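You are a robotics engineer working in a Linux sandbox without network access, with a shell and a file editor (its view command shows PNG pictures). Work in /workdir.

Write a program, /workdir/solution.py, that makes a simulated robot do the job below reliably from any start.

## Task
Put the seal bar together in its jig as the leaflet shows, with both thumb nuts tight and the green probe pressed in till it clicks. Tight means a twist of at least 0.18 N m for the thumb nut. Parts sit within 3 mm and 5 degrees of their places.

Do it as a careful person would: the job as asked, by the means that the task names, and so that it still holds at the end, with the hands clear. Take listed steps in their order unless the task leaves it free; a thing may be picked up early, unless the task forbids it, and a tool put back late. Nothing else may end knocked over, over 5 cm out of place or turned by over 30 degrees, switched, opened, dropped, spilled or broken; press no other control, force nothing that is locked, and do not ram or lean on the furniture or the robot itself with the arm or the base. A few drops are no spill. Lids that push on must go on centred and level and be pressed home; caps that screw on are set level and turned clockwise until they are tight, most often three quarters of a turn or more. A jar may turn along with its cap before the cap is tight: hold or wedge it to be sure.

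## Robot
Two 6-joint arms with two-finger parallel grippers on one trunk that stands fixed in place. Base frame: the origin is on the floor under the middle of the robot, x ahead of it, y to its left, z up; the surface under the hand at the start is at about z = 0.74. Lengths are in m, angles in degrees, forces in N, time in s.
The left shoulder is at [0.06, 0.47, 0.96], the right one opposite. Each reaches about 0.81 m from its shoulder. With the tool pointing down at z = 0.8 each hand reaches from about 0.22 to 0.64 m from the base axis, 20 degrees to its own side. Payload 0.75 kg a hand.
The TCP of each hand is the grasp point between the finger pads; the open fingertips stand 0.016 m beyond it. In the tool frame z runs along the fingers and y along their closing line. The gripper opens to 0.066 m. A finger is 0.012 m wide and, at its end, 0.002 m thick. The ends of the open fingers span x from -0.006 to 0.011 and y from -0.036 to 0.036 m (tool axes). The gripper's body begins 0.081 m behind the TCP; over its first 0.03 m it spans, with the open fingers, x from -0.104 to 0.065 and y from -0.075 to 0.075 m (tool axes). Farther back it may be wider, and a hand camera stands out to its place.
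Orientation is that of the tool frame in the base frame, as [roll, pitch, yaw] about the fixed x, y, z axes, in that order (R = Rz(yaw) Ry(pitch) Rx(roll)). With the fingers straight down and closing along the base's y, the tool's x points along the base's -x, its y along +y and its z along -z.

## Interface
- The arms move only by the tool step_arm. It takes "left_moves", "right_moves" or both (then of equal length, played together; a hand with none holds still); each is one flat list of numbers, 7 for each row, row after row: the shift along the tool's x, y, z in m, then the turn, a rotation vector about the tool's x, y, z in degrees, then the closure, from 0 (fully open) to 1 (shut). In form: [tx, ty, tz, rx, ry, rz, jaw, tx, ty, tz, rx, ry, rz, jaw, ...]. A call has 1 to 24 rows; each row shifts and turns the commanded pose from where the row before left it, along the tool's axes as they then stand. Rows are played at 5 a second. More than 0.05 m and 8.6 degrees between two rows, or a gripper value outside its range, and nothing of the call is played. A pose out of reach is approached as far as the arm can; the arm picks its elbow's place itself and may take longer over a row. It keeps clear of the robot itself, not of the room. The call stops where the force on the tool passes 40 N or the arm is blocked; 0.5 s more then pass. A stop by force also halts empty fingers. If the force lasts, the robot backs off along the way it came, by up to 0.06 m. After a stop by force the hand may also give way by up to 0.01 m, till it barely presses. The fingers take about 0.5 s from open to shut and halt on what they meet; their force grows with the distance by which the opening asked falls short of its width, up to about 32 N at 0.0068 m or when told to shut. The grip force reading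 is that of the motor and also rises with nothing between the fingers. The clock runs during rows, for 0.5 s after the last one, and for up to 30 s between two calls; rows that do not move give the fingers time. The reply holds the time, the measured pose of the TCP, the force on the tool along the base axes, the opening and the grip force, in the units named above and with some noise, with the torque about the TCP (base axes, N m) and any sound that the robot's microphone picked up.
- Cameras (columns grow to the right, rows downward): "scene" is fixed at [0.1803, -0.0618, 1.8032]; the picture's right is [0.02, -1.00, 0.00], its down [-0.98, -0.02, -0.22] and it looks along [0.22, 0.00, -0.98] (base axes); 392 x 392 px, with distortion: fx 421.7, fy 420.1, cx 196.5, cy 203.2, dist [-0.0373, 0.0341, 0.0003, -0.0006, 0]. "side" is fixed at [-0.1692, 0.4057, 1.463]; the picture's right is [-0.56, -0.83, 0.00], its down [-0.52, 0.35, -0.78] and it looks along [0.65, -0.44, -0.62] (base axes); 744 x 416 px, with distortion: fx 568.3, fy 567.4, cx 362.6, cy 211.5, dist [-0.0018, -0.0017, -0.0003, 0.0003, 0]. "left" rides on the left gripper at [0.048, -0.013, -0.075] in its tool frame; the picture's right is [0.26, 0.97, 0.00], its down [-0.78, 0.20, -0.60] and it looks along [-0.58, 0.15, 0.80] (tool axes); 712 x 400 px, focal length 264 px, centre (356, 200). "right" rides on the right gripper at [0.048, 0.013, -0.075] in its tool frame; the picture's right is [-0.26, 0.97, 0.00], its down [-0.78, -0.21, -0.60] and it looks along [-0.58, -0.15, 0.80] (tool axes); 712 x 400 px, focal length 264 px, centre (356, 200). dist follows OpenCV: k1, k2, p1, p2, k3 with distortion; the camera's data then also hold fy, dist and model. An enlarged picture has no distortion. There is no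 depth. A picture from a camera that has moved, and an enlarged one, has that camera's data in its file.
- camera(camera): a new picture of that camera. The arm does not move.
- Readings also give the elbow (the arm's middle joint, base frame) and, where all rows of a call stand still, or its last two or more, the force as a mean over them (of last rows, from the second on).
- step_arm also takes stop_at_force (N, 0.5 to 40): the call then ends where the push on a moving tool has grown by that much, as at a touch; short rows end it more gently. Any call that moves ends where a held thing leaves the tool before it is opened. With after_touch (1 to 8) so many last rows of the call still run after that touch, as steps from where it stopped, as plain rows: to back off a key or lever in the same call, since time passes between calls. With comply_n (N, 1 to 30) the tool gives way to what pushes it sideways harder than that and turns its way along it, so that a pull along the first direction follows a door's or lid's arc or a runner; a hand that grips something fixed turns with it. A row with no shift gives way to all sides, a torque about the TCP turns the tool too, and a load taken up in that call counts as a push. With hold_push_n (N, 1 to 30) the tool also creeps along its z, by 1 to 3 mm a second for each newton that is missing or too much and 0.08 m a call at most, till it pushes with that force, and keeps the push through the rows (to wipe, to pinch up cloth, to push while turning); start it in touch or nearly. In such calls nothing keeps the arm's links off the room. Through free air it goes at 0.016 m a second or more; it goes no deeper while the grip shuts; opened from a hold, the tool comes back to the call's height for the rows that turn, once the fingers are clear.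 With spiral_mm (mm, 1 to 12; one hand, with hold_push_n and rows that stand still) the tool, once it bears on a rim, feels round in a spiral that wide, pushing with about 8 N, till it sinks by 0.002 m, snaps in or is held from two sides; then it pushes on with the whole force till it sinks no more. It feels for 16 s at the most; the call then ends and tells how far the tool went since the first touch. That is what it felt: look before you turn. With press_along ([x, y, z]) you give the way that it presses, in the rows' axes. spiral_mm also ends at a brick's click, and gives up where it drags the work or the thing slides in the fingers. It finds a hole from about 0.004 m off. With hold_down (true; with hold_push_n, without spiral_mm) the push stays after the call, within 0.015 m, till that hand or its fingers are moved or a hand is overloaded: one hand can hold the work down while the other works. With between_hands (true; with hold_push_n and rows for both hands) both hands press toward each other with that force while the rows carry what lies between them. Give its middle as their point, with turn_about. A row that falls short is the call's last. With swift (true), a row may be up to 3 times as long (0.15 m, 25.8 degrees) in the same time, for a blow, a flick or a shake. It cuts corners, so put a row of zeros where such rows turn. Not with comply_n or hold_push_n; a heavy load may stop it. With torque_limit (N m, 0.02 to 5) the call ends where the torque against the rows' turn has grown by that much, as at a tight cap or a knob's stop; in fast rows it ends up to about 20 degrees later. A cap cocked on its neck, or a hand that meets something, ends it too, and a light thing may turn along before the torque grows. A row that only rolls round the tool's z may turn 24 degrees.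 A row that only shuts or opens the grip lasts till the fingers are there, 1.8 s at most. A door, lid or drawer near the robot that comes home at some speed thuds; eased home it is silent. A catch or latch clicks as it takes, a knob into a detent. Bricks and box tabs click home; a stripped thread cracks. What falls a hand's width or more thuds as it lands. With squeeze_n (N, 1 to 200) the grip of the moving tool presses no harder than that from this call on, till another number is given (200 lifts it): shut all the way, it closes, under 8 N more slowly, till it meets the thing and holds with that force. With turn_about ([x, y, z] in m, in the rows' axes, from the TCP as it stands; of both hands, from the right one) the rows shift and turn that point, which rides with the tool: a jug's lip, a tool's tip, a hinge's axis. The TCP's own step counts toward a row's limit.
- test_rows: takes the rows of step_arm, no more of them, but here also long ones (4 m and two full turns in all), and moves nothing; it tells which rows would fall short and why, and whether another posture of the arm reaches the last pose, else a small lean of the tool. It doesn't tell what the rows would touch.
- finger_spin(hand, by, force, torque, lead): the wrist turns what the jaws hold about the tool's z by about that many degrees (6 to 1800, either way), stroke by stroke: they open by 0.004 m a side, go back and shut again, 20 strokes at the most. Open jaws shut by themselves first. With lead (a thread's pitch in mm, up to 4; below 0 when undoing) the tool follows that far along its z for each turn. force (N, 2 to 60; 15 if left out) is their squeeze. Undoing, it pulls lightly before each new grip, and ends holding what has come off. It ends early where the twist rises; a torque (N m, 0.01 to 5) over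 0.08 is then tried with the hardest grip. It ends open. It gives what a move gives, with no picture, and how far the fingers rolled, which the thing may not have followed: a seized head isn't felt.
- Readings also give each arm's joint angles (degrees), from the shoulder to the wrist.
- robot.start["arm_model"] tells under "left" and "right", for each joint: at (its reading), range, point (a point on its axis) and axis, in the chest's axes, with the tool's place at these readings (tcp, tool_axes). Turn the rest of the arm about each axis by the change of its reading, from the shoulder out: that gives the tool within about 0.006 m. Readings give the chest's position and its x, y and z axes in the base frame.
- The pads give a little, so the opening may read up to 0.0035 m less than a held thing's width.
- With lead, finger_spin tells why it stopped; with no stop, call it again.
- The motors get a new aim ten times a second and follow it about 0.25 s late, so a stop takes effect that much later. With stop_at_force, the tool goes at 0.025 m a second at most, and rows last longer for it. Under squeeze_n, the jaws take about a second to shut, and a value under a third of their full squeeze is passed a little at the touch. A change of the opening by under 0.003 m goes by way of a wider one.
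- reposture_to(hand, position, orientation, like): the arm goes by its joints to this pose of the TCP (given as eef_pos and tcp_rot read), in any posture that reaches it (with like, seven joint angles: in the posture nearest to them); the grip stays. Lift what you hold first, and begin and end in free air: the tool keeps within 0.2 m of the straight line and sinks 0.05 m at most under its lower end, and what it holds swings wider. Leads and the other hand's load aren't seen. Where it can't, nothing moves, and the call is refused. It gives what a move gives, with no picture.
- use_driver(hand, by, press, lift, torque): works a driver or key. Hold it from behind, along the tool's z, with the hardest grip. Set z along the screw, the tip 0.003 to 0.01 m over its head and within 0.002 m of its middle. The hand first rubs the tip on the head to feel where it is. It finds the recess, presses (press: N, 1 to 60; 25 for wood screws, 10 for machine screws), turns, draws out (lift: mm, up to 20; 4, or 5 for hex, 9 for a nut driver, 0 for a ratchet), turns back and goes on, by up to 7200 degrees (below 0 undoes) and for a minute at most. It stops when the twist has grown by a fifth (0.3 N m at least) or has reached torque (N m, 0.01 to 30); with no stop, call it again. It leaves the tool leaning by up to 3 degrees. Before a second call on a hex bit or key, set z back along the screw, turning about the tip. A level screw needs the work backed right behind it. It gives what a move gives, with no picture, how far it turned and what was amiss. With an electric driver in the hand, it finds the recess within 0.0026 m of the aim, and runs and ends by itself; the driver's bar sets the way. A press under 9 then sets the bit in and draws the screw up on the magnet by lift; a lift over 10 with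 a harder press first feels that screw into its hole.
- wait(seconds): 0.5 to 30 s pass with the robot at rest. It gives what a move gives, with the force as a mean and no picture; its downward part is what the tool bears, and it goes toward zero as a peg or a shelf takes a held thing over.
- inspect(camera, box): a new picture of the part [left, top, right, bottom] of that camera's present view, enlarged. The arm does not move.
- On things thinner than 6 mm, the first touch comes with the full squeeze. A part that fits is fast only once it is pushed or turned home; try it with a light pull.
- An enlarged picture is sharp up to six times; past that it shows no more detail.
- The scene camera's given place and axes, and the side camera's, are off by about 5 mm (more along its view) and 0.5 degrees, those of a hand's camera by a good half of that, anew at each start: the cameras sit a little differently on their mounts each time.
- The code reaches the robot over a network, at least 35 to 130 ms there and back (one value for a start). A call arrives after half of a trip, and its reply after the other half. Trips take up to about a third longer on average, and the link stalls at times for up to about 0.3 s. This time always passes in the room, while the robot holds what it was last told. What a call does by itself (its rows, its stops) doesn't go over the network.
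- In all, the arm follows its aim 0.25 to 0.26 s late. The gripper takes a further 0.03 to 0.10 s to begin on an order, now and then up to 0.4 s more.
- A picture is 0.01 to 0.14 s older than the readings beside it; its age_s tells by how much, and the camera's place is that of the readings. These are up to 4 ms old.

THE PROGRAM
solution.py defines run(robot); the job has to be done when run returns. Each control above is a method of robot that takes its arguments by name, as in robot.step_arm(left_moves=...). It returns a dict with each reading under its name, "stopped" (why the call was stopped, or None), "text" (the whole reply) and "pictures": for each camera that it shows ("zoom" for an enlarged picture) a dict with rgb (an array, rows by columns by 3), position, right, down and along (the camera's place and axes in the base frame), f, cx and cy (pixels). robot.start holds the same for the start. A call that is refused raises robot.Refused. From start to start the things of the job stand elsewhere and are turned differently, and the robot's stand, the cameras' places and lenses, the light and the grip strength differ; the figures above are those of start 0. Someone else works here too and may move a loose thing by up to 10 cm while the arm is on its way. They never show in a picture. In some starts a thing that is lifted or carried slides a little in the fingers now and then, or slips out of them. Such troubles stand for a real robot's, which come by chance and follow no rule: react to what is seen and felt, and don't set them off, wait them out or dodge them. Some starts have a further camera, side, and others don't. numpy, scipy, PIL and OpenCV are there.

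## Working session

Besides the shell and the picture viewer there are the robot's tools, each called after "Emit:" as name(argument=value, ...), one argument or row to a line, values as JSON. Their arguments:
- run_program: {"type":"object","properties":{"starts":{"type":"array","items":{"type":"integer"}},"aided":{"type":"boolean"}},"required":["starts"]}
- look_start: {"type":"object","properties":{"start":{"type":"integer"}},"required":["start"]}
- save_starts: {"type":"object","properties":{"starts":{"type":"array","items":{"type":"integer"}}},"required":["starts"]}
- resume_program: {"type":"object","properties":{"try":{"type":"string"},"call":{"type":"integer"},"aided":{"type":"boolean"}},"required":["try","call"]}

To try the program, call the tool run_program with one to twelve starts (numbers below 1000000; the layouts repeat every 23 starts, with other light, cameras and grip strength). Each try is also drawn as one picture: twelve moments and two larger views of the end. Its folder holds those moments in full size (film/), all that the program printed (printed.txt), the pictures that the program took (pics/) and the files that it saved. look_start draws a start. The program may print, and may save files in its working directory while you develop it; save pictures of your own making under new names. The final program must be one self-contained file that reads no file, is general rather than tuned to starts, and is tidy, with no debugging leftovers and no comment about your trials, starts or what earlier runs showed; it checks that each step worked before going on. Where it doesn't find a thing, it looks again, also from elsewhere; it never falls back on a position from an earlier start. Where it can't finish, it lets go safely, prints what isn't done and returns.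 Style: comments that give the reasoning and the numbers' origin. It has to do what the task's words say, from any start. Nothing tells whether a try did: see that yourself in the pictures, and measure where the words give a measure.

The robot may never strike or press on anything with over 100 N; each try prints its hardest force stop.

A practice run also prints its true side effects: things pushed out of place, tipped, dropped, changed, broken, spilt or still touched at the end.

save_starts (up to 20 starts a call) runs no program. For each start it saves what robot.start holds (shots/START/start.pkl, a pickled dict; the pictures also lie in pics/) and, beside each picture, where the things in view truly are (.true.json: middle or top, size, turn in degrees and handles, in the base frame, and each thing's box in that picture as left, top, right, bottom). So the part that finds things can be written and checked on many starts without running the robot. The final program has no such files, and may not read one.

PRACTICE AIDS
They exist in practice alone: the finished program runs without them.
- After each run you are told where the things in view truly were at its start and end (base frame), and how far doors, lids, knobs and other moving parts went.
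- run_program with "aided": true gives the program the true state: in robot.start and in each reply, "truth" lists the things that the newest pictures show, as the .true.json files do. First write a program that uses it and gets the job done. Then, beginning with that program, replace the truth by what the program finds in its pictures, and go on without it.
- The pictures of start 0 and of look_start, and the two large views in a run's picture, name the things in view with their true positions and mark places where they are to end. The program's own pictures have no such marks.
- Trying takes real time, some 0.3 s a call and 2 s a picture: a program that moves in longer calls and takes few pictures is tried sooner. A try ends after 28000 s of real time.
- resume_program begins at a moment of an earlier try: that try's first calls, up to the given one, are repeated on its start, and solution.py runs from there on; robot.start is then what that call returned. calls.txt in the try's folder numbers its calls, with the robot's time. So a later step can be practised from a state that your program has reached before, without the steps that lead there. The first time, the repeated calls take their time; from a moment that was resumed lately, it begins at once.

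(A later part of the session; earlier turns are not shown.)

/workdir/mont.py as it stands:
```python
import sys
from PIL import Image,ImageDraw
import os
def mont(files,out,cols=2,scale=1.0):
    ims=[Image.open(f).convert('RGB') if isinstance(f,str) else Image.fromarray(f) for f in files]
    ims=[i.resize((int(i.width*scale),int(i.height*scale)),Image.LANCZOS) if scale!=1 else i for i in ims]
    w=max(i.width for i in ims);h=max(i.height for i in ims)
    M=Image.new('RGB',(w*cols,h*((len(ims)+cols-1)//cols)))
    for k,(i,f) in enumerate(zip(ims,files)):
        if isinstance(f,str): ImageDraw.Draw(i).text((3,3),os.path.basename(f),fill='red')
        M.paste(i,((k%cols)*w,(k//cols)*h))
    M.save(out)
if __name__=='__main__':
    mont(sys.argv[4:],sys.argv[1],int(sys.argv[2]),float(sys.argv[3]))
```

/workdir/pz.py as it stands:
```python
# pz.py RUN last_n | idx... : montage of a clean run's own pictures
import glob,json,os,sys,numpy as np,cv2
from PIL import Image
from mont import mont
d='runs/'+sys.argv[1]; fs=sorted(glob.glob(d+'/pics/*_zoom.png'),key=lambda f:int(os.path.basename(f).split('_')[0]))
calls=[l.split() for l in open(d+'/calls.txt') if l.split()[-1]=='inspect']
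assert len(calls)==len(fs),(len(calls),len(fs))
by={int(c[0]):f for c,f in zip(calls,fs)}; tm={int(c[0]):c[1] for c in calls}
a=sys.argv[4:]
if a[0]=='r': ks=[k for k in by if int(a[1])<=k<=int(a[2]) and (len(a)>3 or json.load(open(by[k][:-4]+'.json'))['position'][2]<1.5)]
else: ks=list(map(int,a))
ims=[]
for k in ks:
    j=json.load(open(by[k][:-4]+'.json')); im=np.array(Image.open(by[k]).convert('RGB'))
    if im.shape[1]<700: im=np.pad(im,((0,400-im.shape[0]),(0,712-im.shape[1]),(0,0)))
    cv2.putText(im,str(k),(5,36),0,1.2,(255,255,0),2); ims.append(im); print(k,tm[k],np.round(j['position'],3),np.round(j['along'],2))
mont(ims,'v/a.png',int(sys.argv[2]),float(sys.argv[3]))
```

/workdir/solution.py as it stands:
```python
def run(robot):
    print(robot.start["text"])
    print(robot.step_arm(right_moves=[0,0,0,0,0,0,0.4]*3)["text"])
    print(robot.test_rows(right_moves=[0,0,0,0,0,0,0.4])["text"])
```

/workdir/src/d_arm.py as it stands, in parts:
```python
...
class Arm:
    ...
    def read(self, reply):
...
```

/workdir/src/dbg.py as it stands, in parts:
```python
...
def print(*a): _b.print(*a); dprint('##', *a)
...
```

View /workdir/runs/037_start101/film.png

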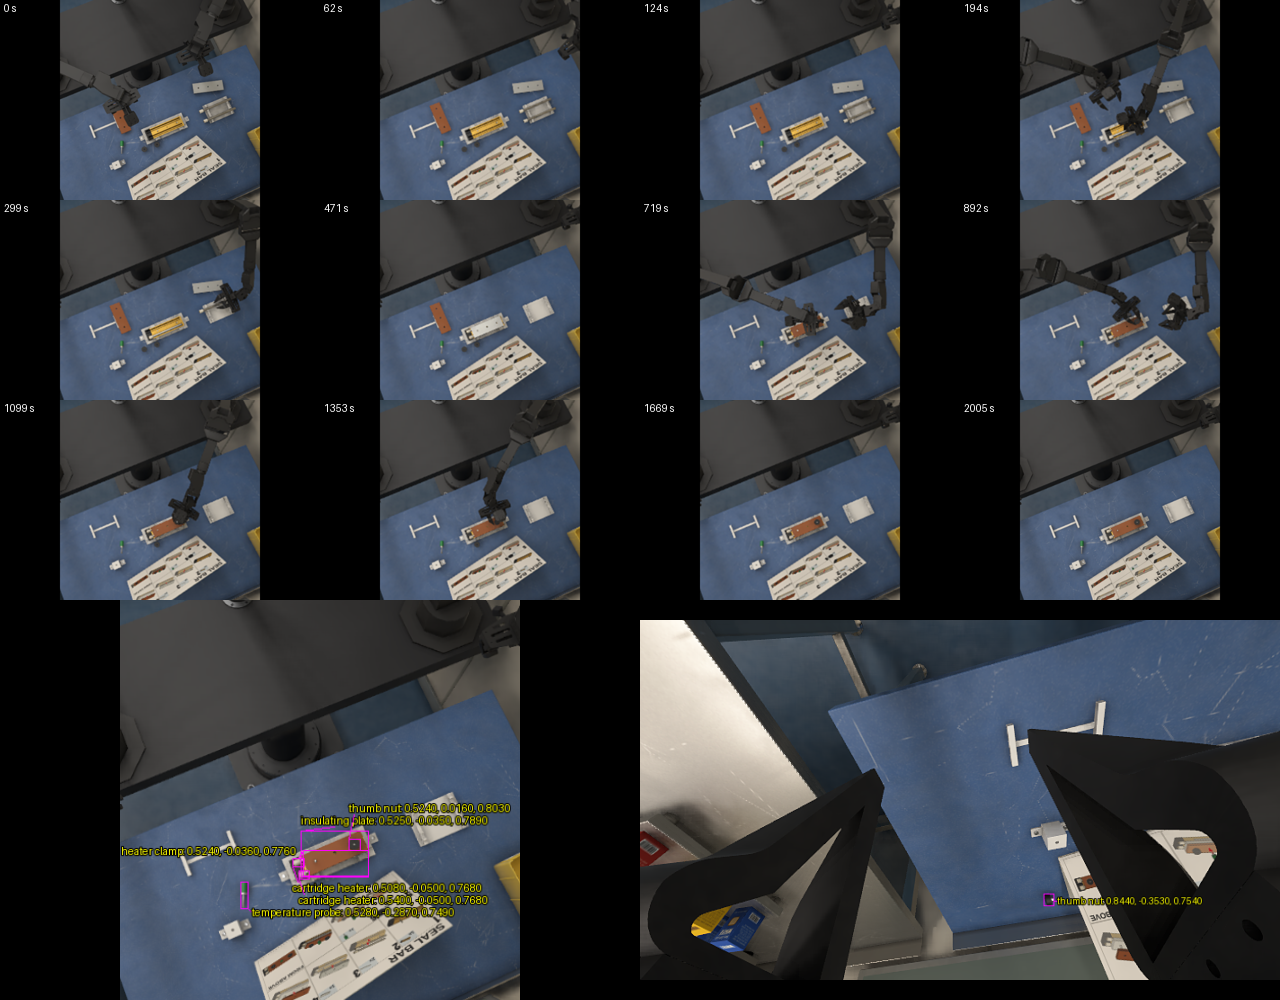

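```bash
cd /workdir && python3 pz.py 037_start101 4 0.45 r 848 931 all; sed -n 893,925p runs/037_start101/calls.txt | awk '{printf "%s:%s%s ",$1,$2,($4=="inspect"?"I":"")}'
```

```text
848 1445.5 [ 0.273 -0.002  0.941] [ 0.97 -0.2  -0.14]
849 1445.6 [ 0.273 -0.002  0.941] [ 0.97 -0.2  -0.14]
850 1446.7 [ 0.467 -0.055  0.894] [ 0.65 -0.41 -0.64]
851 1447.4 [ 0.618 -0.118  2.101] [-0.16  0.07 -0.98]
857 1452.6 [ 0.272 -0.002  0.941] [ 0.97 -0.2  -0.14]
858 1452.6 [ 0.272 -0.002  0.941] [ 0.97 -0.2  -0.14]
859 1453.9 [ 0.469 -0.054  0.891] [ 0.65 -0.42 -0.64]
860 1454.6 [ 0.618 -0.118  2.101] [-0.16  0.07 -0.98]
882 1476.0 [ 0.272 -0.001  0.942] [ 0.97 -0.2  -0.13]
883 1476.0 [ 0.272 -0.001  0.942] [ 0.97 -0.2  -0.13]
884 1477.6 [ 0.468 -0.053  0.879] [ 0.65 -0.41 -0.64]
885 1478.5 [ 0.618 -0.118  2.101] [-0.16  0.07 -0.98]
890 1485.7 [ 0.272 -0.001  0.942] [ 0.97 -0.2  -0.13]
891 1485.8 [ 0.272 -0.001  0.942] [ 0.97 -0.2  -0.13]
892 1487.3 [ 0.459 -0.05   0.933] [ 0.65 -0.42 -0.64]
893 1488.1 [ 0.618 -0.118  2.101] [-0.16  0.07 -0.98]
897 1498.5 [ 0.504 -0.043  0.92 ] [ 0.24 -0.57 -0.79]
900 1507.9 [ 0.538 -0.136  0.906] [-0.25  0.61 -0.75]
918 1557.9 [ 0.409 -0.236  0.928] [ 0.76  0.55 -0.34]
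919 1558.0 [ 0.409 -0.236  0.928] [ 0.76  0.55 -0.34]
920 1559.7 [ 0.618 -0.118  2.101] [-0.16  0.07 -0.98]
924 1573.8 [ 0.307 -0.07   0.908] [ 0.99  0.05 -0.14]
925 1573.9 [ 0.307 -0.07   0.908] [ 0.99  0.05 -0.14]
926 1575.4 [ 0.408 -0.236  0.929] [ 0.76  0.55 -0.34]
927 1575.5 [ 0.408 -0.236  0.929] [ 0.76  0.55 -0.34]
928 1577.0 [ 0.618 -0.118  2.101] [-0.16  0.07 -0.98]
931 1585.0 [0.335 0.042 0.905] [ 0.89 -0.44 -0.14]
893:1488.1I 894:1494.8 895:1495.7 896:1498.4 897:1498.5I 898:1504.9 899:1507.8 900:1507.9I 901:1510.4 902:1511.6 903:1512.5 904:1513.9 905:1519.3 906:1524.4 907:1525.8 908:1531.2 909:1536.4 910:1537.8 911:1538.5 912:1540.1 913:1542.1 914:1547.6 915:1550.4 916:1557.1 917:1557.8 918:1557.9I 919:1558.0I 920:1559.7I 921:1569.2 922:1573.0 923:1573.8 924:1573.8I 925:1573.9I 
```

View /workdir/v/a.png

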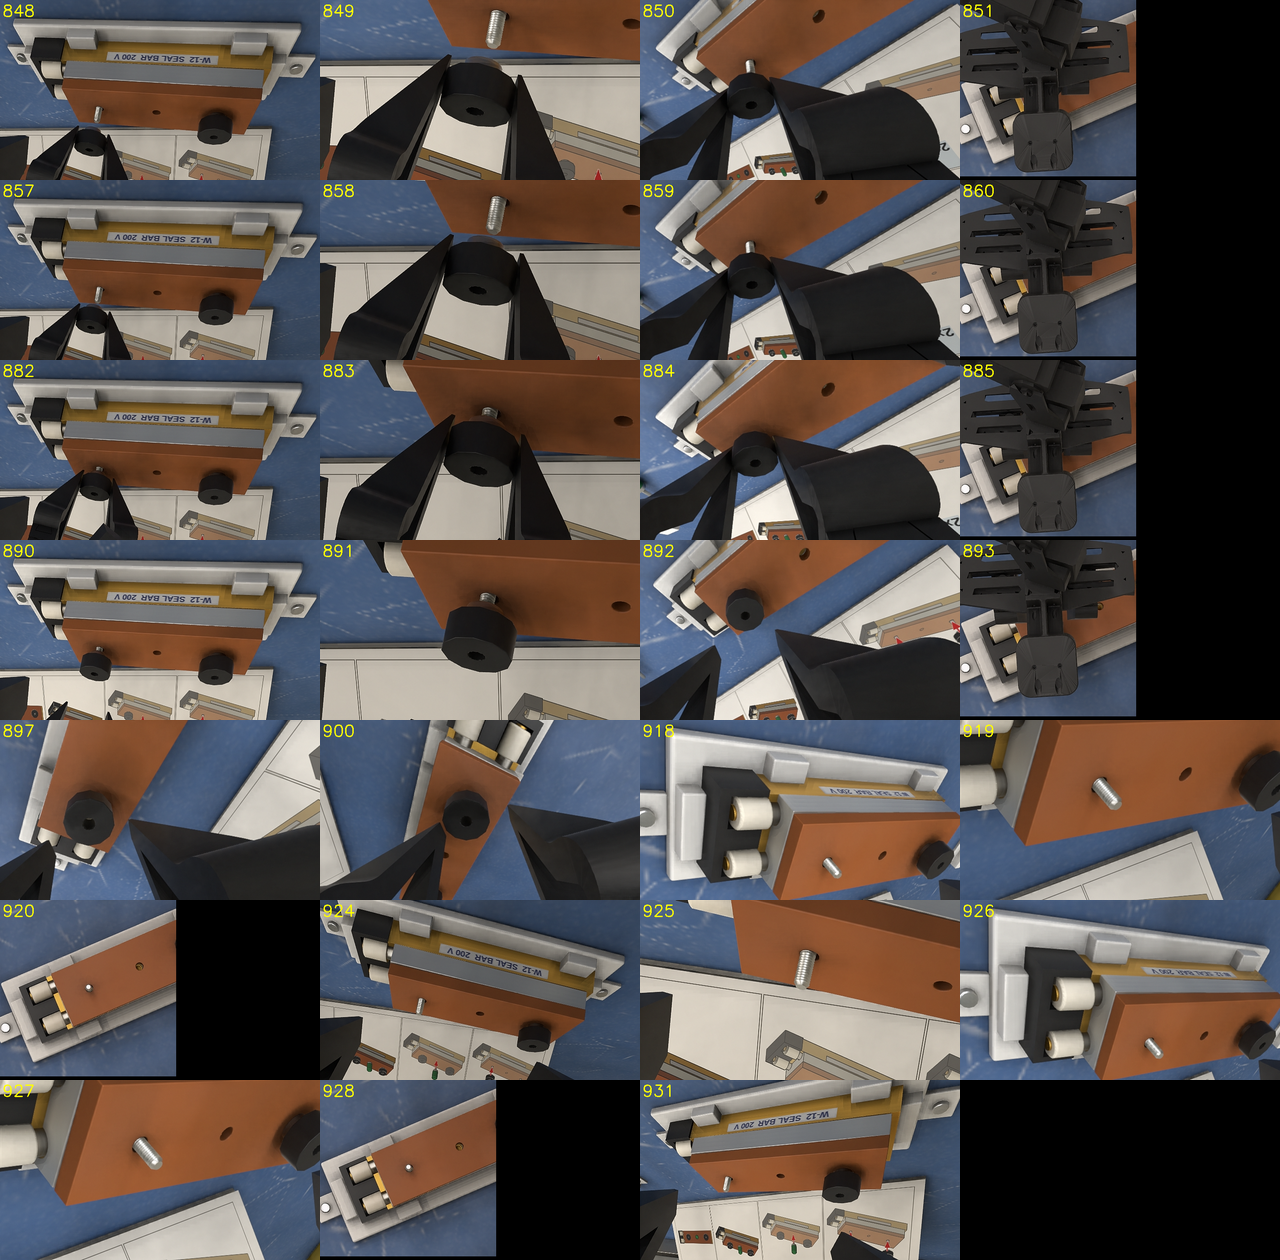

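```bash
cd /workdir && cat > q9.py <<'E'
import glob,re,numpy as np
num=lambda s:[float(x) for x in re.findall(r'-?\d+\.?\d*(?:e-?\d+)?',s)]
for f in sorted(glob.glob('runs/0[23][159]_*/dbg.txt')):
    L=open(f).read().split('\n')
    for i,l in enumerate(L):
        if l.startswith('STROKE'):
            s=l.split(); q=num(l); fr=[];to=[]
            for m in L[i+1:]:
                if m.startswith(('STROKE','SEATED','##')): break
                if m.strip().startswith('from'): fr.append(num(m)[:3])
                if m.strip().startswith('stroke'): to.append(num(m)[3:6])
            if len(to)>4: print(f.split('/')[1],s[1][0],s[2],'el',q[3],q[9],'z from/to',' '.join('%.1f/%.1f'%(a[2],b[2]) for a,b in zip(fr[:5],to)),'side',round(max(np.hypot(*a[:2]) for a in fr[:4]+to[:4]),1))
E
python3 q9.py | sort -k5 -n | head -48
```

```text
029_start55 r 176 el 26.0 27.0 z from/to -2.5/-3.5 2.3/1.5 -0.8/-1.3 1.3/0.3 -1.1/-1.2 side 3.0
029_start61 l 184 el 26.0 29.0 z from/to 3.1/1.0 -3.4/-2.9 -3.4/-3.6 0.4/-0.1 -0.1/-0.4 side 2.0
031_start78 r 184 el 26.0 27.0 z from/to 1.1/-0.0 -1.4/-2.3 -0.4/-1.0 -4.6/-4.8 -2.1/-1.6 side 1.7
025_start37 l 144 el 27.0 31.0 z from/to 3.6/2.3 1.2/0.6 6.9/3.3 0.8/-0.1 0.1/-0.5 side 1.4
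025_start38 l 180 el 27.0 26.0 z from/to 1.6/1.0 4.4/3.8 1.8/0.9 0.1/-0.1 -1.0/-1.2 side 1.6
025_start40 r 184 el 27.0 30.0 z from/to 1.3/-1.8 -4.4/-4.7 -4.2/-4.5 0.9/0.5 3.5/2.8 side 1.9
025_start26 l 152 el 28.0 28.0 z from/to -4.5/-4.2 5.4/4.5 1.1/0.4 0.9/0.3 1.7/1.0 side 5.6
029_start58 l 184 el 28.0 35.0 z from/to 0.4/-0.2 4.6/3.8 -1.0/-1.5 -1.3/-1.2 -1.1/-0.9 side 2.2
025_start36 l 144 el 29.0 28.0 z from/to 3.8/2.2 -1.8/-0.1 0.4/-0.5 -1.7/-2.0 0.8/0.2 side 7.2
029_start21 r 160 el 29.0 32.0 z from/to -1.8/-2.4 -1.5/-2.4 -1.2/-2.0 1.2/-0.6 -1.4/-1.9 side 4.0
029_start49 l 152 el 29.0 29.0 z from/to -2.0/-3.4 0.3/-1.2 -0.4/-1.6 -0.1/-1.3 -0.5/-1.8 side 0.8
029_start50 r 160 el 29.0 31.0 z from/to -2.5/-3.1 -0.4/-1.1 0.0/-0.3 -0.3/-0.8 -0.3/-0.8 side 2.3
025_start39 l 144 el 31.0 34.0 z from/to -0.6/-0.8 -0.7/-0.7 -0.2/-0.3 0.3/0.0 -0.4/-0.2 side 1.5
031_start51 r 128 el 31.0 32.0 z from/to 1.7/2.6 7.6/8.3 1.8/2.6 -0.4/0.3 0.6/1.6 side 2.6
031_start57 l 144 el 32.0 34.0 z from/to 0.8/0.3 1.2/1.0 0.5/0.0 -0.4/-0.9 0.6/0.2 side 1.6
031_start65 l 140 el 32.0 31.0 z from/to 2.7/2.7 1.4/1.2 0.0/-0.2 0.2/0.0 0.0/0.3 side 1.8
031_start68 r 124 el 32.0 36.0 z from/to 1.2/0.7 1.7/0.8 -0.4/-0.8 0.8/0.2 -0.8/-0.7 side 2.1
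025_start36 r 136 el 33.0 35.0 z from/to 0.9/0.7 -1.4/-1.6 -3.8/-4.2 1.1/1.0 -0.2/-0.5 side 1.2
029_start20 l 152 el 33.0 29.0 z from/to -1.6/-2.4 -0.0/-1.2 -0.0/-0.8 0.3/-0.9 -0.6/-1.2 side 1.6
029_start50 l 120 el 33.0 33.0 z from/to 1.9/2.4 1.3/1.6 0.7/0.9 -1.5/-1.1 0.1/0.1 side 2.4
031_start54 l 116 el 34.0 36.0 z from/to 0.1/-0.6 2.8/1.7 0.6/-0.4 1.9/0.9 -0.7/-1.5 side 2.2
025_start38 l 108 el 35.0 36.0 z from/to -2.5/-2.9 1.2/1.1 1.1/1.2 -0.6/-0.9 0.2/0.1 side 1.0
025_start40 l 120 el 35.0 34.0 z from/to 2.3/1.8 -1.7/-1.9 -0.4/-0.7 0.1/-0.3 -0.1/-0.2 side 3.3
029_start21 l 120 el 35.0 38.0 z from/to -1.2/-1.5 -1.1/-2.0 -0.9/-1.5 -0.2/-0.8 -1.4/-2.1 side 1.4
029_start58 l 104 el 36.0 36.0 z from/to 0.3/0.3 2.7/2.7 1.3/1.3 -0.3/-0.5 0.6/0.6 side 1.2
031_start56 l 112 el 36.0 39.0 z from/to 2.7/2.0 -0.5/-0.7 0.3/-0.2 -0.9/-0.8 0.3/-0.1 side 1.7
031_start57 r 124 el 36.0 32.0 z from/to 1.4/-0.2 0.1/-1.1 0.1/-1.2 -0.4/-1.5 -0.3/-1.5 side 2.1
031_start78 l 120 el 36.0 36.0 z from/to 0.6/0.3 -0.2/-0.6 -1.0/-1.1 -0.1/-0.4 -0.3/-0.7 side 1.5
025_start37 r 132 el 37.0 35.0 z from/to 0.4/0.8 -0.1/-0.1 -1.3/-1.2 -0.2/0.2 0.7/0.6 side 3.1
031_start47 l 116 el 37.0 36.0 z from/to 0.0/0.9 1.7/2.5 1.0/1.7 -0.2/0.3 -0.2/0.1 side 0.8
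031_start54 r 96 el 37.0 41.0 z from/to 1.3/1.4 1.5/1.6 -0.5/0.7 0.7/1.1 0.1/0.3 side 1.8
025_start41 l 112 el 38.0 37.0 z from/to -0.7/-1.7 3.5/2.1 0.6/-0.5 -0.5/-1.8 -0.0/-1.3 side 1.2
025_start41 l 184 el 38.0 36.0 z from/to -2.3/-2.9 5.3/4.5 1.0/0.3 0.2/-0.2 0.6/0.2 side 1.7
031_start56 l 184 el 38.0 35.0 z from/to 2.4/1.8 1.4/0.3 0.4/-0.6 0.9/0.4 0.4/-0.4 side 2.7
031_start68 l 72 el 38.0 51.0 z from/to 0.5/0.4 1.1/0.9 -0.0/-0.4 -1.2/-1.2 0.8/0.7 side 1.2
025_start25 l 184 el 39.0 45.0 z from/to 0.7/-0.1 1.8/1.4 -0.2/-1.0 -0.4/-0.6 0.6/0.1 side 2.1
029_start48 l 184 el 39.0 45.0 z from/to 1.3/0.5 1.8/1.4 0.6/-0.2 0.4/0.0 2.3/1.9 side 1.9
031_start47 r 96 el 39.0 41.0 z from/to -0.6/-0.3 0.5/1.0 -0.4/0.1 0.2/0.5 0.1/0.3 side 1.7
029_start61 l 112 el 40.0 35.0 z from/to -0.6/-0.6 0.0/0.3 1.2/1.3 -0.5/-0.4 -0.9/-0.3 side 2.1
025_start29 l 184 el 41.0 35.0 z from/to -1.5/-2.2 3.8/2.3 1.5/0.5 -0.7/-1.4 1.2/0.6 side 2.2
029_start55 l 116 el 41.0 37.0 z from/to -1.7/-1.4 -2.4/-2.4 -0.7/-0.5 0.1/0.2 -0.3/-0.4 side 1.5
031_start51 l 84 el 41.0 37.0 z from/to 0.9/0.2 1.5/1.7 1.4/1.7 -0.6/-0.6 0.3/0.0 side 1.8
031_start65 l 84 el 41.0 38.0 z from/to 0.2/0.3 0.6/0.2 -0.3/-0.0 -0.5/-0.5 0.1/0.3 side 2.4
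029_start49 r 184 el 50.0 54.0 z from/to -1.3/-1.7 0.4/-0.1 0.8/0.1 0.0/-0.4 -0.0/-0.3 side 3.6
025_start26 r 184 el 51.0 56.0 z from/to 3.2/1.9 1.7/0.9 0.9/0.6 0.7/0.2 0.9/0.4 side 1.8
029_start20 r 184 el 53.0 56.0 z from/to 1.5/0.8 1.2/0.5 0.5/-0.0 1.0/0.6 1.1/0.5 side 3.1
025_start39 l 184 el 62.0 60.0 z from/to 1.2/0.5 0.3/-0.2 0.2/-0.6 -0.1/-0.5 0.9/0.4 side 1.1
029_start48 l 184 el 69.0 79.0 z from/to -0.2/-1.6 -1.0/-1.9 -0.7/-1.4 -1.1/-1.5 -1.9/-2.2 side 2.7
```

```bash
cd /workdir && ls && wc -l src/*.py && cat clean.sh build.sh && ./clean.sh && wc solution.py && diff solution.py bak/solution_037.py && echo same
```

```text
bak
build.sh
clean.sh
dbg.txt
dev.py
dims.py
e1.py
e30.py
e31.py
e32.py
e33.py
e34.py
ed.py
f.sh
g1.py
g10.py
g2.py
g3.py
g4.py
g5.py
g6.py
g7.py
g8.py
g9.py
h1.py
h2.py
h3.py
h4.py
h5.py
h6.py
h7.py
h8.py
h9.py
k1.py
k10.py
k11.py
k2.py
k3.py
k4.py
k5.py
k6.py
k7.py
k8.py
k9.py
lib.py
m1.py
m2.py
m3.py
mont.py
n1.py
n2.py
n3.py
n4.py
n5.py
n6.py
n7.py
n8.py
p1.py
p2.py
p3.py
p4.py
p5.py
p6.py
p7.py
p8.py
pics
pz.py
q1.py
q2.py
q3.py
q4.py
q5.py
q6.py
q7.py
q8.py
q9.py
res.sh
runs
shots
show.py
solution.py
src
start0
t1.py
t2.py
t3.py
t4.py
v
   132 src/a_geo.py
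   337 src/b_vision.py
   148 src/c_shapes.py
   319 src/d_arm.py
    76 src/dbg.py
   108 src/e_bench.py
   126 src/f_eyes.py
   246 src/g_plan.py
   713 src/h_job.py
    66 src/k0.py
     5 src/r0.py
    12 src/r1.py
     1 src/state.py
    38 src/x0.py
    18 src/x1.py
    12 src/x10.py
    15 src/x2.py
    28 src/x3.py
    35 src/x4.py
    12 src/x5.py
    12 src/x6.py
    46 src/x7.py
    38 src/x8.py
    17 src/x9.py
  2560 total
#!/bin/bash
# clean.sh: the final solution.py, without the development lines
cd /workdir; ./build.sh; grep -v "dprint(\|checkpoint(" solution.py > s.tmp; mv s.tmp solution.py; python3 -c "exec(open('/workdir/solution.py').read())"
#!/bin/bash
# build.sh [extra files]: core modules + extras -> solution.py
cd /workdir; cat src/a_geo.py src/b_vision.py src/c_shapes.py src/d_arm.py src/e_bench.py src/f_eyes.py src/g_plan.py src/h_job.py $(for f in "$@"; do echo src/$f.py; done) > solution.py; python3 -c "exec(open('/workdir/solution.py').read())"
  2106  14393 108822 solution.py
same
```

```bash
cd /workdir && cat src/d_arm.py
```

```text
# ---------------------------------------------------------------- the arms
# Link lengths follow from robot.start["arm_model"].  The joints are waist, shoulder, elbow,
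# forearm roll, wrist pitch and tool roll, in radians about z, y, y, z, y, z.

ELBOW, FOREARM, HAND = np.array([0.0595, 0, 0.3]), 0.3, 0.1998
UPPER, STRAIGHT = norm(ELBOW), np.arctan2(ELBOW[0], ELBOW[2])
# Inside the joints' ranges, and clear of the straight elbow and the straight wrist.
LOWEST = rad([-120, -60, deg(STRAIGHT) + 9, -110, 16, -171])
HIGHEST = rad([120, 68.5, 160, 110, 120, 171])
# Half the play that friction leaves between a joint and its aim.
SLACK = rad([0.27, 0.58, 0.33, 0.13, 0.15, 0.15])
MOST_SAG = rad([1, 3, 6, 2.5, 3.5, 2.5])        # a longer lag comes from a touch, not from the load
STIFFNESS = np.array([60, 265, 227, 80, 70, 10])  # N m per radian of lag behind the aim
WIDEST = 0.066


class Trouble(Exception):
    """A step did not work out; the job looks again and tries anew."""


def spin(axis, angles):
    return Rotation.from_rotvec(np.multiply.outer(angles, axis)).as_matrix()


def links(q, side):
    """Frames at the elbow, the wrist and the TCP, for one set of joints or a stack."""
    q0, q1, q2, q3, q4, q5 = np.asarray(q).T
    upper = spin(EZ, q0) @ spin(EY, q1)
    fore = upper @ spin(EY, q2) @ spin(EZ, q3)
    tool = fore @ spin(EY, q4) @ spin(EZ, q5)
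    elbow = shoulder(side) + upper @ ELBOW
    wrist = elbow + FOREARM * fore[..., 2]
    return frame(elbow, upper), frame(wrist, fore), frame(wrist + HAND * tool[..., 2], tool)


def shoulder(side):
    return np.array([0.06, -0.47 * side, 0.96])


def solve_joints(T, side):
    """The joints, elbow up, for a pose of the TCP or a stack; out of reach the elbow is straight."""
    x, y, z = (T[..., :3, 3] - HAND * T[..., :3, 2] - shoulder(side)).T
    bend = np.arccos(np.clip((x * x + y * y + z * z - UPPER ** 2 - FOREARM ** 2) / (2 * UPPER * FOREARM), -1, 1))
    waist = np.arctan2(y, x)
    lift = np.arctan2(np.hypot(x, y), z) - np.arctan2(FOREARM * np.sin(bend), UPPER + FOREARM * np.cos(bend))
    W = np.swapaxes(spin(EZ, waist) @ spin(EY, lift + bend), -1, -2) @ T[..., :3, :3]
    return np.stack([waist, lift - STRAIGHT, bend + STRAIGHT, np.arctan2(W[..., 1, 2], W[..., 0, 2]),
                     np.arccos(np.clip(W[..., 2, 2], -1, 1)), np.arctan2(W[..., 2, 1], -W[..., 2, 0])], -1)


def leaning(azimuth, tilt, roll=0):
    """The tool tilted from straight down toward an azimuth; at roll 0 its camera is underneath."""
    return rot(EZ, azimuth) @ rot(EY, 180 - tilt) @ rot(EZ, roll)


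def jacobian(function, x):
    """How the pose function(x) moves with each number in x."""
    here = function(x)
    return np.array([offset(here, function(x + d)) for d in 1e-5 * np.eye(len(x))]).T / 1e-5


class Arm:
    """One arm.  Its poses are true ones, of the point between the fingertips' middles: the
    readings are corrected by what the hand's camera has seen of the bar."""

    # What may be off, as seen from the hand's camera: the joints' zeros, the hand on the
    # wrist, and the shoulder's place against the scene camera's idea of the bar.
    DOUBT = np.r_[rad([1.5, 1.3, 1.3, 4, 2.5, 2.5]), spread(2, 0.3), np.array([7, 7, 3]) * MM]

    def __init__(self, robot, name):
        self.robot, self.name = robot, name
        self.side = 1 if name == "right" else -1
        self.errors, self.doubt, self.sightings = np.zeros(15), np.diag(self.DOUBT ** 2), []
        self.read(robot.start)
        self.aim, self.opening = self.q, self.gap
        self.sag, self.slack = np.zeros(6), SLACK
        self.heard = ""
        self.given_mount = inv(self.reading) @ camera_pose(robot.start["pictures"][name])
        self.mount = shifted(self.given_mount, -5 * MM * EX)

    # -- where the hand is

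    def read(self, reply):
        self.reply = reply
        self.gap = reply[self.name + "_finger_gap"]
        # Friction blurs these two by 6 N and 0.2 N m; the sideways forces it drowns.
        self.upthrust, self.twist = reply[self.name + "_contact_force"][2], reply[self.name + "_moment"][2]
        # The joints are given to 0.1 degree only, a millimetre at the hand; the pose refines them.
        self.q = rad(np.delete(reply[self.name + "_joint angles"], 2)) * [self.side, 1, 1, self.side, 1, self.side]
        self.refine(self.reading, 0.03)

    @property
    def reading(self):
        turned = Rotation.from_euler("xyz", self.reply[self.name + "_tcp_rot"], degrees=True)
        return frame(self.reply[self.name + "_eef_pos"], turned.as_matrix())

    def refine(self, reading, doubt):
        """Fit the joints, known to so many degrees, to a reading of the TCP's pose."""
        J = jacobian(lambda q: links(q, self.side)[2], self.q)
        noise = np.diag(spread(0.05, 0.03) ** 2) / rad(doubt) ** 2
        self.q = self.q + J.T @ np.linalg.solve(J @ J.T + noise, offset(links(self.q, self.side)[2], reading))

    def track(self, picture):
        """The joints creep at rest; the place given with the hand's picture tells how far."""
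        self.refine(camera_pose(picture) @ inv(self.given_mount), 0.2)

    def pose_at(self, q, errors=None):
        e = self.errors if errors is None else errors
        return shifted(links(q + e[:6], self.side)[2] @ twist(e[6:12], np.zeros(3)), e[12:])

    def joints_for(self, T):
        e = self.errors
        return solve_joints(shifted(T, -e[12:]) @ inv(twist(e[6:12], np.zeros(3))), self.side) - e[:6]

    def room(self, q):
        """How far joints are from their limits, in degrees; below 0 they are beyond."""
        q_true = q + self.errors[:6] * [0, 0, 1, 0, 0, 0]
        return deg(np.minimum(np.minimum(q, q_true) - LOWEST, HIGHEST - q).min(-1))

    @property
    def pose(self):
        return self.pose_at(self.q)

    def pose_doubt(self):
        """Standard deviations of the hand's pose."""
        J = jacobian(lambda e: self.pose_at(self.q, e), self.errors)
        return np.hypot(np.sqrt(np.diag(J @ self.doubt @ J.T)), spread(1, 0.25))

    def learn(self, true_pose, cov):
        """Take in a sighting of where the hand truly is, and fit the errors to all so far."""
        cov = cov + np.diag(spread(0.8, 0.2) ** 2)
        self.sightings.append((self.q, true_pose @ self.mount, inv(cov)))
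        for _ in range(3):
            information, pull = np.diag(self.DOUBT ** -2), -self.errors / self.DOUBT ** 2
            for q, camera, weight in self.sightings:
                J = jacobian(lambda e: self.pose_at(q, e), self.errors)
                information += J.T @ weight @ J
                pull += J.T @ weight @ offset(self.pose_at(q), camera @ inv(self.mount))
            self.doubt = inv(information)
            self.errors = self.errors + self.doubt @ pull

    def solids(self, whole=True):
        """The whole arm, or just the fingers."""
        elbow, wrist, _ = (shifted(T, self.errors[12:]) for T in links(self.q + self.errors[:6], self.side))
        rest = [UPPER_ARM.at(elbow), LOWER_ARM.at(wrist)] + [s.at(self.pose) for s in GRIPPER]
        return [s.at(self.pose) for s in fingers(self.gap)] + (rest if whole else [])

    def looking_at(self, point, azimuth, tilt, roll, distance):
        """The pose from which the camera sees a point just beyond the open fingertips."""
        R = leaning(azimuth, tilt, roll)
        return frame(point - R @ (unit([-0.25, -0.09 * self.side, 1]) * distance + self.mount[:3, 3]), R)

    # -- moving

    def divided(self, path, shift, turn):
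        """The joint path, with its steps halved till none is longer than so many mm and degrees."""
        path = np.array(path)
        while True:
            poses = links(path, self.side)[2]
            steps = inv(poses[:-1]) @ poses[1:]
            turns = np.maximum(Rotation.from_matrix(steps[:, :3, :3]).magnitude(), abs(np.diff(path, axis=0)).max(1))
            long = np.flatnonzero((norm(steps[:, :3, 3], axis=1) > shift * MM) | (deg(turns) > turn))
            if len(long) == 0:
                return path
            path = np.insert(path, long + 1, (path[long] + path[long + 1]) / 2, 0)

    def play(self, aims, **options):
        """Send joint aims as rows.  Returns why the robot stopped, if it did."""
        aims = self.divided([self.aim, *aims], 45, 8)[1:]
        for first in range(0, len(aims), 24):
            poses = links(np.vstack([self.aim, aims[first:first + 24]]), self.side)[2]
            steps = inv(poses[:-1]) @ poses[1:]
            rows = np.c_[steps[:, :3, 3], Rotation.from_matrix(steps[:, :3, :3]).as_rotvec(degrees=True),
                         [np.clip(1 - self.opening / WIDEST, 0, 1)] * len(steps)]
            self.read(self.robot.step_arm(**{self.name + "_moves": rows.ravel().tolist()}, **options))
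            self.heard += "".join(line for line in self.reply["text"].splitlines() if line.startswith("heard"))
            if self.reply["stopped"]:
                self.aim = self.q
                return self.reply["stopped"]
            self.aim = aims[first:first + 24][-1]
        return None

    def lead(self, q, way):
        """Aim minus joint at which each joint begins to move the given way (1 or -1; 0 gives the
        middle of its slack).  The shoulder sags and rubs more the farther the wrist is out."""
        out = UPPER * np.sin(q[..., 1] + STRAIGHT) + FOREARM * np.sin(q[..., 1] + q[..., 2]) - 0.42
        lead = self.sag + way * self.slack
        lead[..., 1] += rad(1.9 * way[..., 1] - 3.8) * out
        return lead

    def per_newton(self, q):
        """The change of the aims that pushes straight down with 1 N.  Aiming lower would also push
        sideways, where the arm is stiffer; so each joint gets its share."""
        return -jacobian(self.pose_at, q)[2] / STIFFNESS

    def follow(self, path, pace=20, free=True, bear=0, **options):
        """Go through joint positions at pace mm a row, on the way bearing down with so many newtons.
        What a free move falls short by corrects the leads; but joints also stick and slip by
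        chance, so only a part of it is believed."""
        qs = self.divided([self.q, *path], pace, min(7.5, 0.4 * pace + 2))
        way = np.diff(qs, axis=0)
        way = np.sign(way) * (abs(way) > rad(0.03))
        aims = qs[1:] + self.lead(qs[1:], way)
        lower = [bear * self.per_newton(q) for q in qs[1:]] if bear else 0
        stopped = self.play(np.vstack([aims + lower, aims[-1]]), **options)
        if free and not stopped:
            short, way = qs[-1] - self.q, way[-1]
            # The waist bears no weight, so only an obstacle holds it back by 15 mm.
            if abs(short[0]) * norm(self.pose[:2, 3] - shoulder(self.side)[:2]) > 15 * MM:
                self.relax()
                return "the " + self.name + " hand has met something"
            stuck = (self.q - qs[0]) * way < rad(0.05) * abs(way)
            far = abs(qs[-1] - qs[0]).max() > rad(5)
            this_way, other_way = (0.8, 0.8) if far else (np.where(stuck, 1, 0.55), np.where(stuck, 0.2, 0.25))
            slack = np.clip(self.slack + way * (this_way - other_way) * short / 2, 0.5 * SLACK, 2 * SLACK)
            self.sag = np.clip(self.sag + this_way * short - way * (slack - self.slack), -MOST_SAG, MOST_SAG)
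            self.slack = slack
        return stopped

    def index_on(self, path):
        return norm(path - self.q, axis=1).argmin()

    def retrace(self, path):
        """Go back to the beginning of a path that the arm is on."""
        self.follow(path[self.index_on(path)::-1], 25)

    def line(self, goal, start=None):
        """Joint positions along the straight line to a pose."""
        start = self.pose if start is None else start
        step = offset(start, goal)
        n = int(max(norm(step[:3]) / (10 * MM), deg(norm(step[3:])) / 5)) + 1
        return self.joints_for(np.array([between(start, goal, t) for t in span(0, 1, n + 1)[1:]]))

    def move(self, goal, pace=10, **options):
        path = self.line(goal)
        if self.room(path).min() < -3.5:
            raise Trouble("a move is out of reach")
        stopped = self.follow(path, pace, **options)
        if stopped:
            raise Trouble(stopped)

    def settle(self, goal, within):
        """Creep up to a pose till the hand is within so many mm of it sideways, counting a
        turn as it shows 50 mm from the TCP.  The height matters less.  It gives up on meeting something."""
        for _ in range(10):
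            if norm(offset(self.pose, goal) * [1, 1, 0.4, 0.03, 0.03, 0.05]) < within * MM:
                break
            leads = self.sag, self.slack
            self.move(goal)
            if self.upthrust > 10:
                self.sag, self.slack = leads
                self.relax()
                break

    def sink(self, tool, step):
        """Go down toward the tool pose till it is reached or the hand stalls.  Returns what is left."""
        stalls, left, leads = 0, self.pose[2, 3] - tool[2, 3], (self.sag, self.slack)
        while stalls < 3 and left > 0.7 * MM and self.upthrust < 8:
            goal = shifted(tool, max(left - step * MM, 0) * EZ)
            if self.room(self.joints_for(goal)) < -0.7:
                break
            self.move(goal, 3)
            before, left = left, self.pose[2, 3] - tool[2, 3]
            stalls = stalls + 1 if before - left < 0.6 * MM else 0
            # What the hand falls short by against a thing says nothing about its joints.
            leads = leads if stalls else (self.sag, self.slack)
            dprint('      sink', show(tool, self.pose), self.upthrust)
        self.sag, self.slack = leads
        return left

    def push(self, line, force):
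        """Push straight down with so many newtons more, and undo any drift off the line."""
        drift = np.linalg.solve(jacobian(self.pose_at, self.q), offset(self.pose, line) * [1, 1, 0, 1, 1, 1])
        return self.play(np.array([self.aim + force * self.per_newton(self.q) + 0.7 * drift] * 2))

    def grip(self, opening, rows=3, **options):
        """Work the fingers with the arm at rest."""
        self.opening = opening
        return self.play(np.array([self.aim] * rows), **options)

    def relax(self):
        """Put the aims in the middle of the slack, where the joints neither push nor creep."""
        self.play(np.array([self.q + self.lead(self.q, np.zeros(6))]))

    def way_to(self, goal, ground, load):
        """Joint positions that lead to a pose, lifted at both ends as far as it takes to clear the
        ground.  Only going up and down may the hand pass things as closely as it does at those ends."""
        points = np.vstack([skin(fingers(self.opening), 6), skin(GRIPPER, 12), *load])

        def clearance(a, b, radius):
            poses = self.pose_at(span(a, b, 3 + int(deg(abs(b - a).max()) / 0.7)))
            return ground.clearance(poses, points, radius).min()

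        def lifts(end):
            q, inward = self.joints_for(end), unit((shoulder(self.side) - end[:3, 3]) * [1, 1, 0])
            least = min(clearance(q, q, 2), 3 * MM) - 2 * MM
            for back, up in ((0, 0), (0, 15), (0, 30), (5, 45), (10, 60), (20, 100), (60, 60), (40, 150), (120, 150)):
                lifted = self.joints_for(shifted(end, (back * inward + up * EZ) * MM))
                lifted = np.clip(lifted, LOWEST, HIGHEST) if up else q
                if clearance(lifted, lifted, 10) > 12 * MM and clearance(q, lifted, 2) > least:
                    yield back + up, [lifted]

        ways = sorted(product(lifts(self.pose), lifts(goal)), key=lambda way: way[0][0] + way[1][0])
        for (rise, first), (fall, last) in ways:
            if clearance(*first, *last, 10) > 12 * MM:
                return first * (rise > 0) + last * (fall > 0) + [self.joints_for(goal)]
        return None

    def travel(self, goal, ground, load=(), pace=25, beside=(), **options):
        """Go to a pose with a load of points, if possible passing above the other arm's solids beside it.
        Where it starts under them, the robot itself keeps its arms apart."""
        if self.room(self.joints_for(goal)) < -2:
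            raise Trouble("a pose is out of reach")
        way = self.way_to(goal, ground.plus(beside), load) or self.way_to(goal, ground, load)
        stopped = self.follow(way, pace, **options) if way else "there is no clear way for the " + self.name + " hand"
        if stopped:
            raise Trouble(stopped)
```

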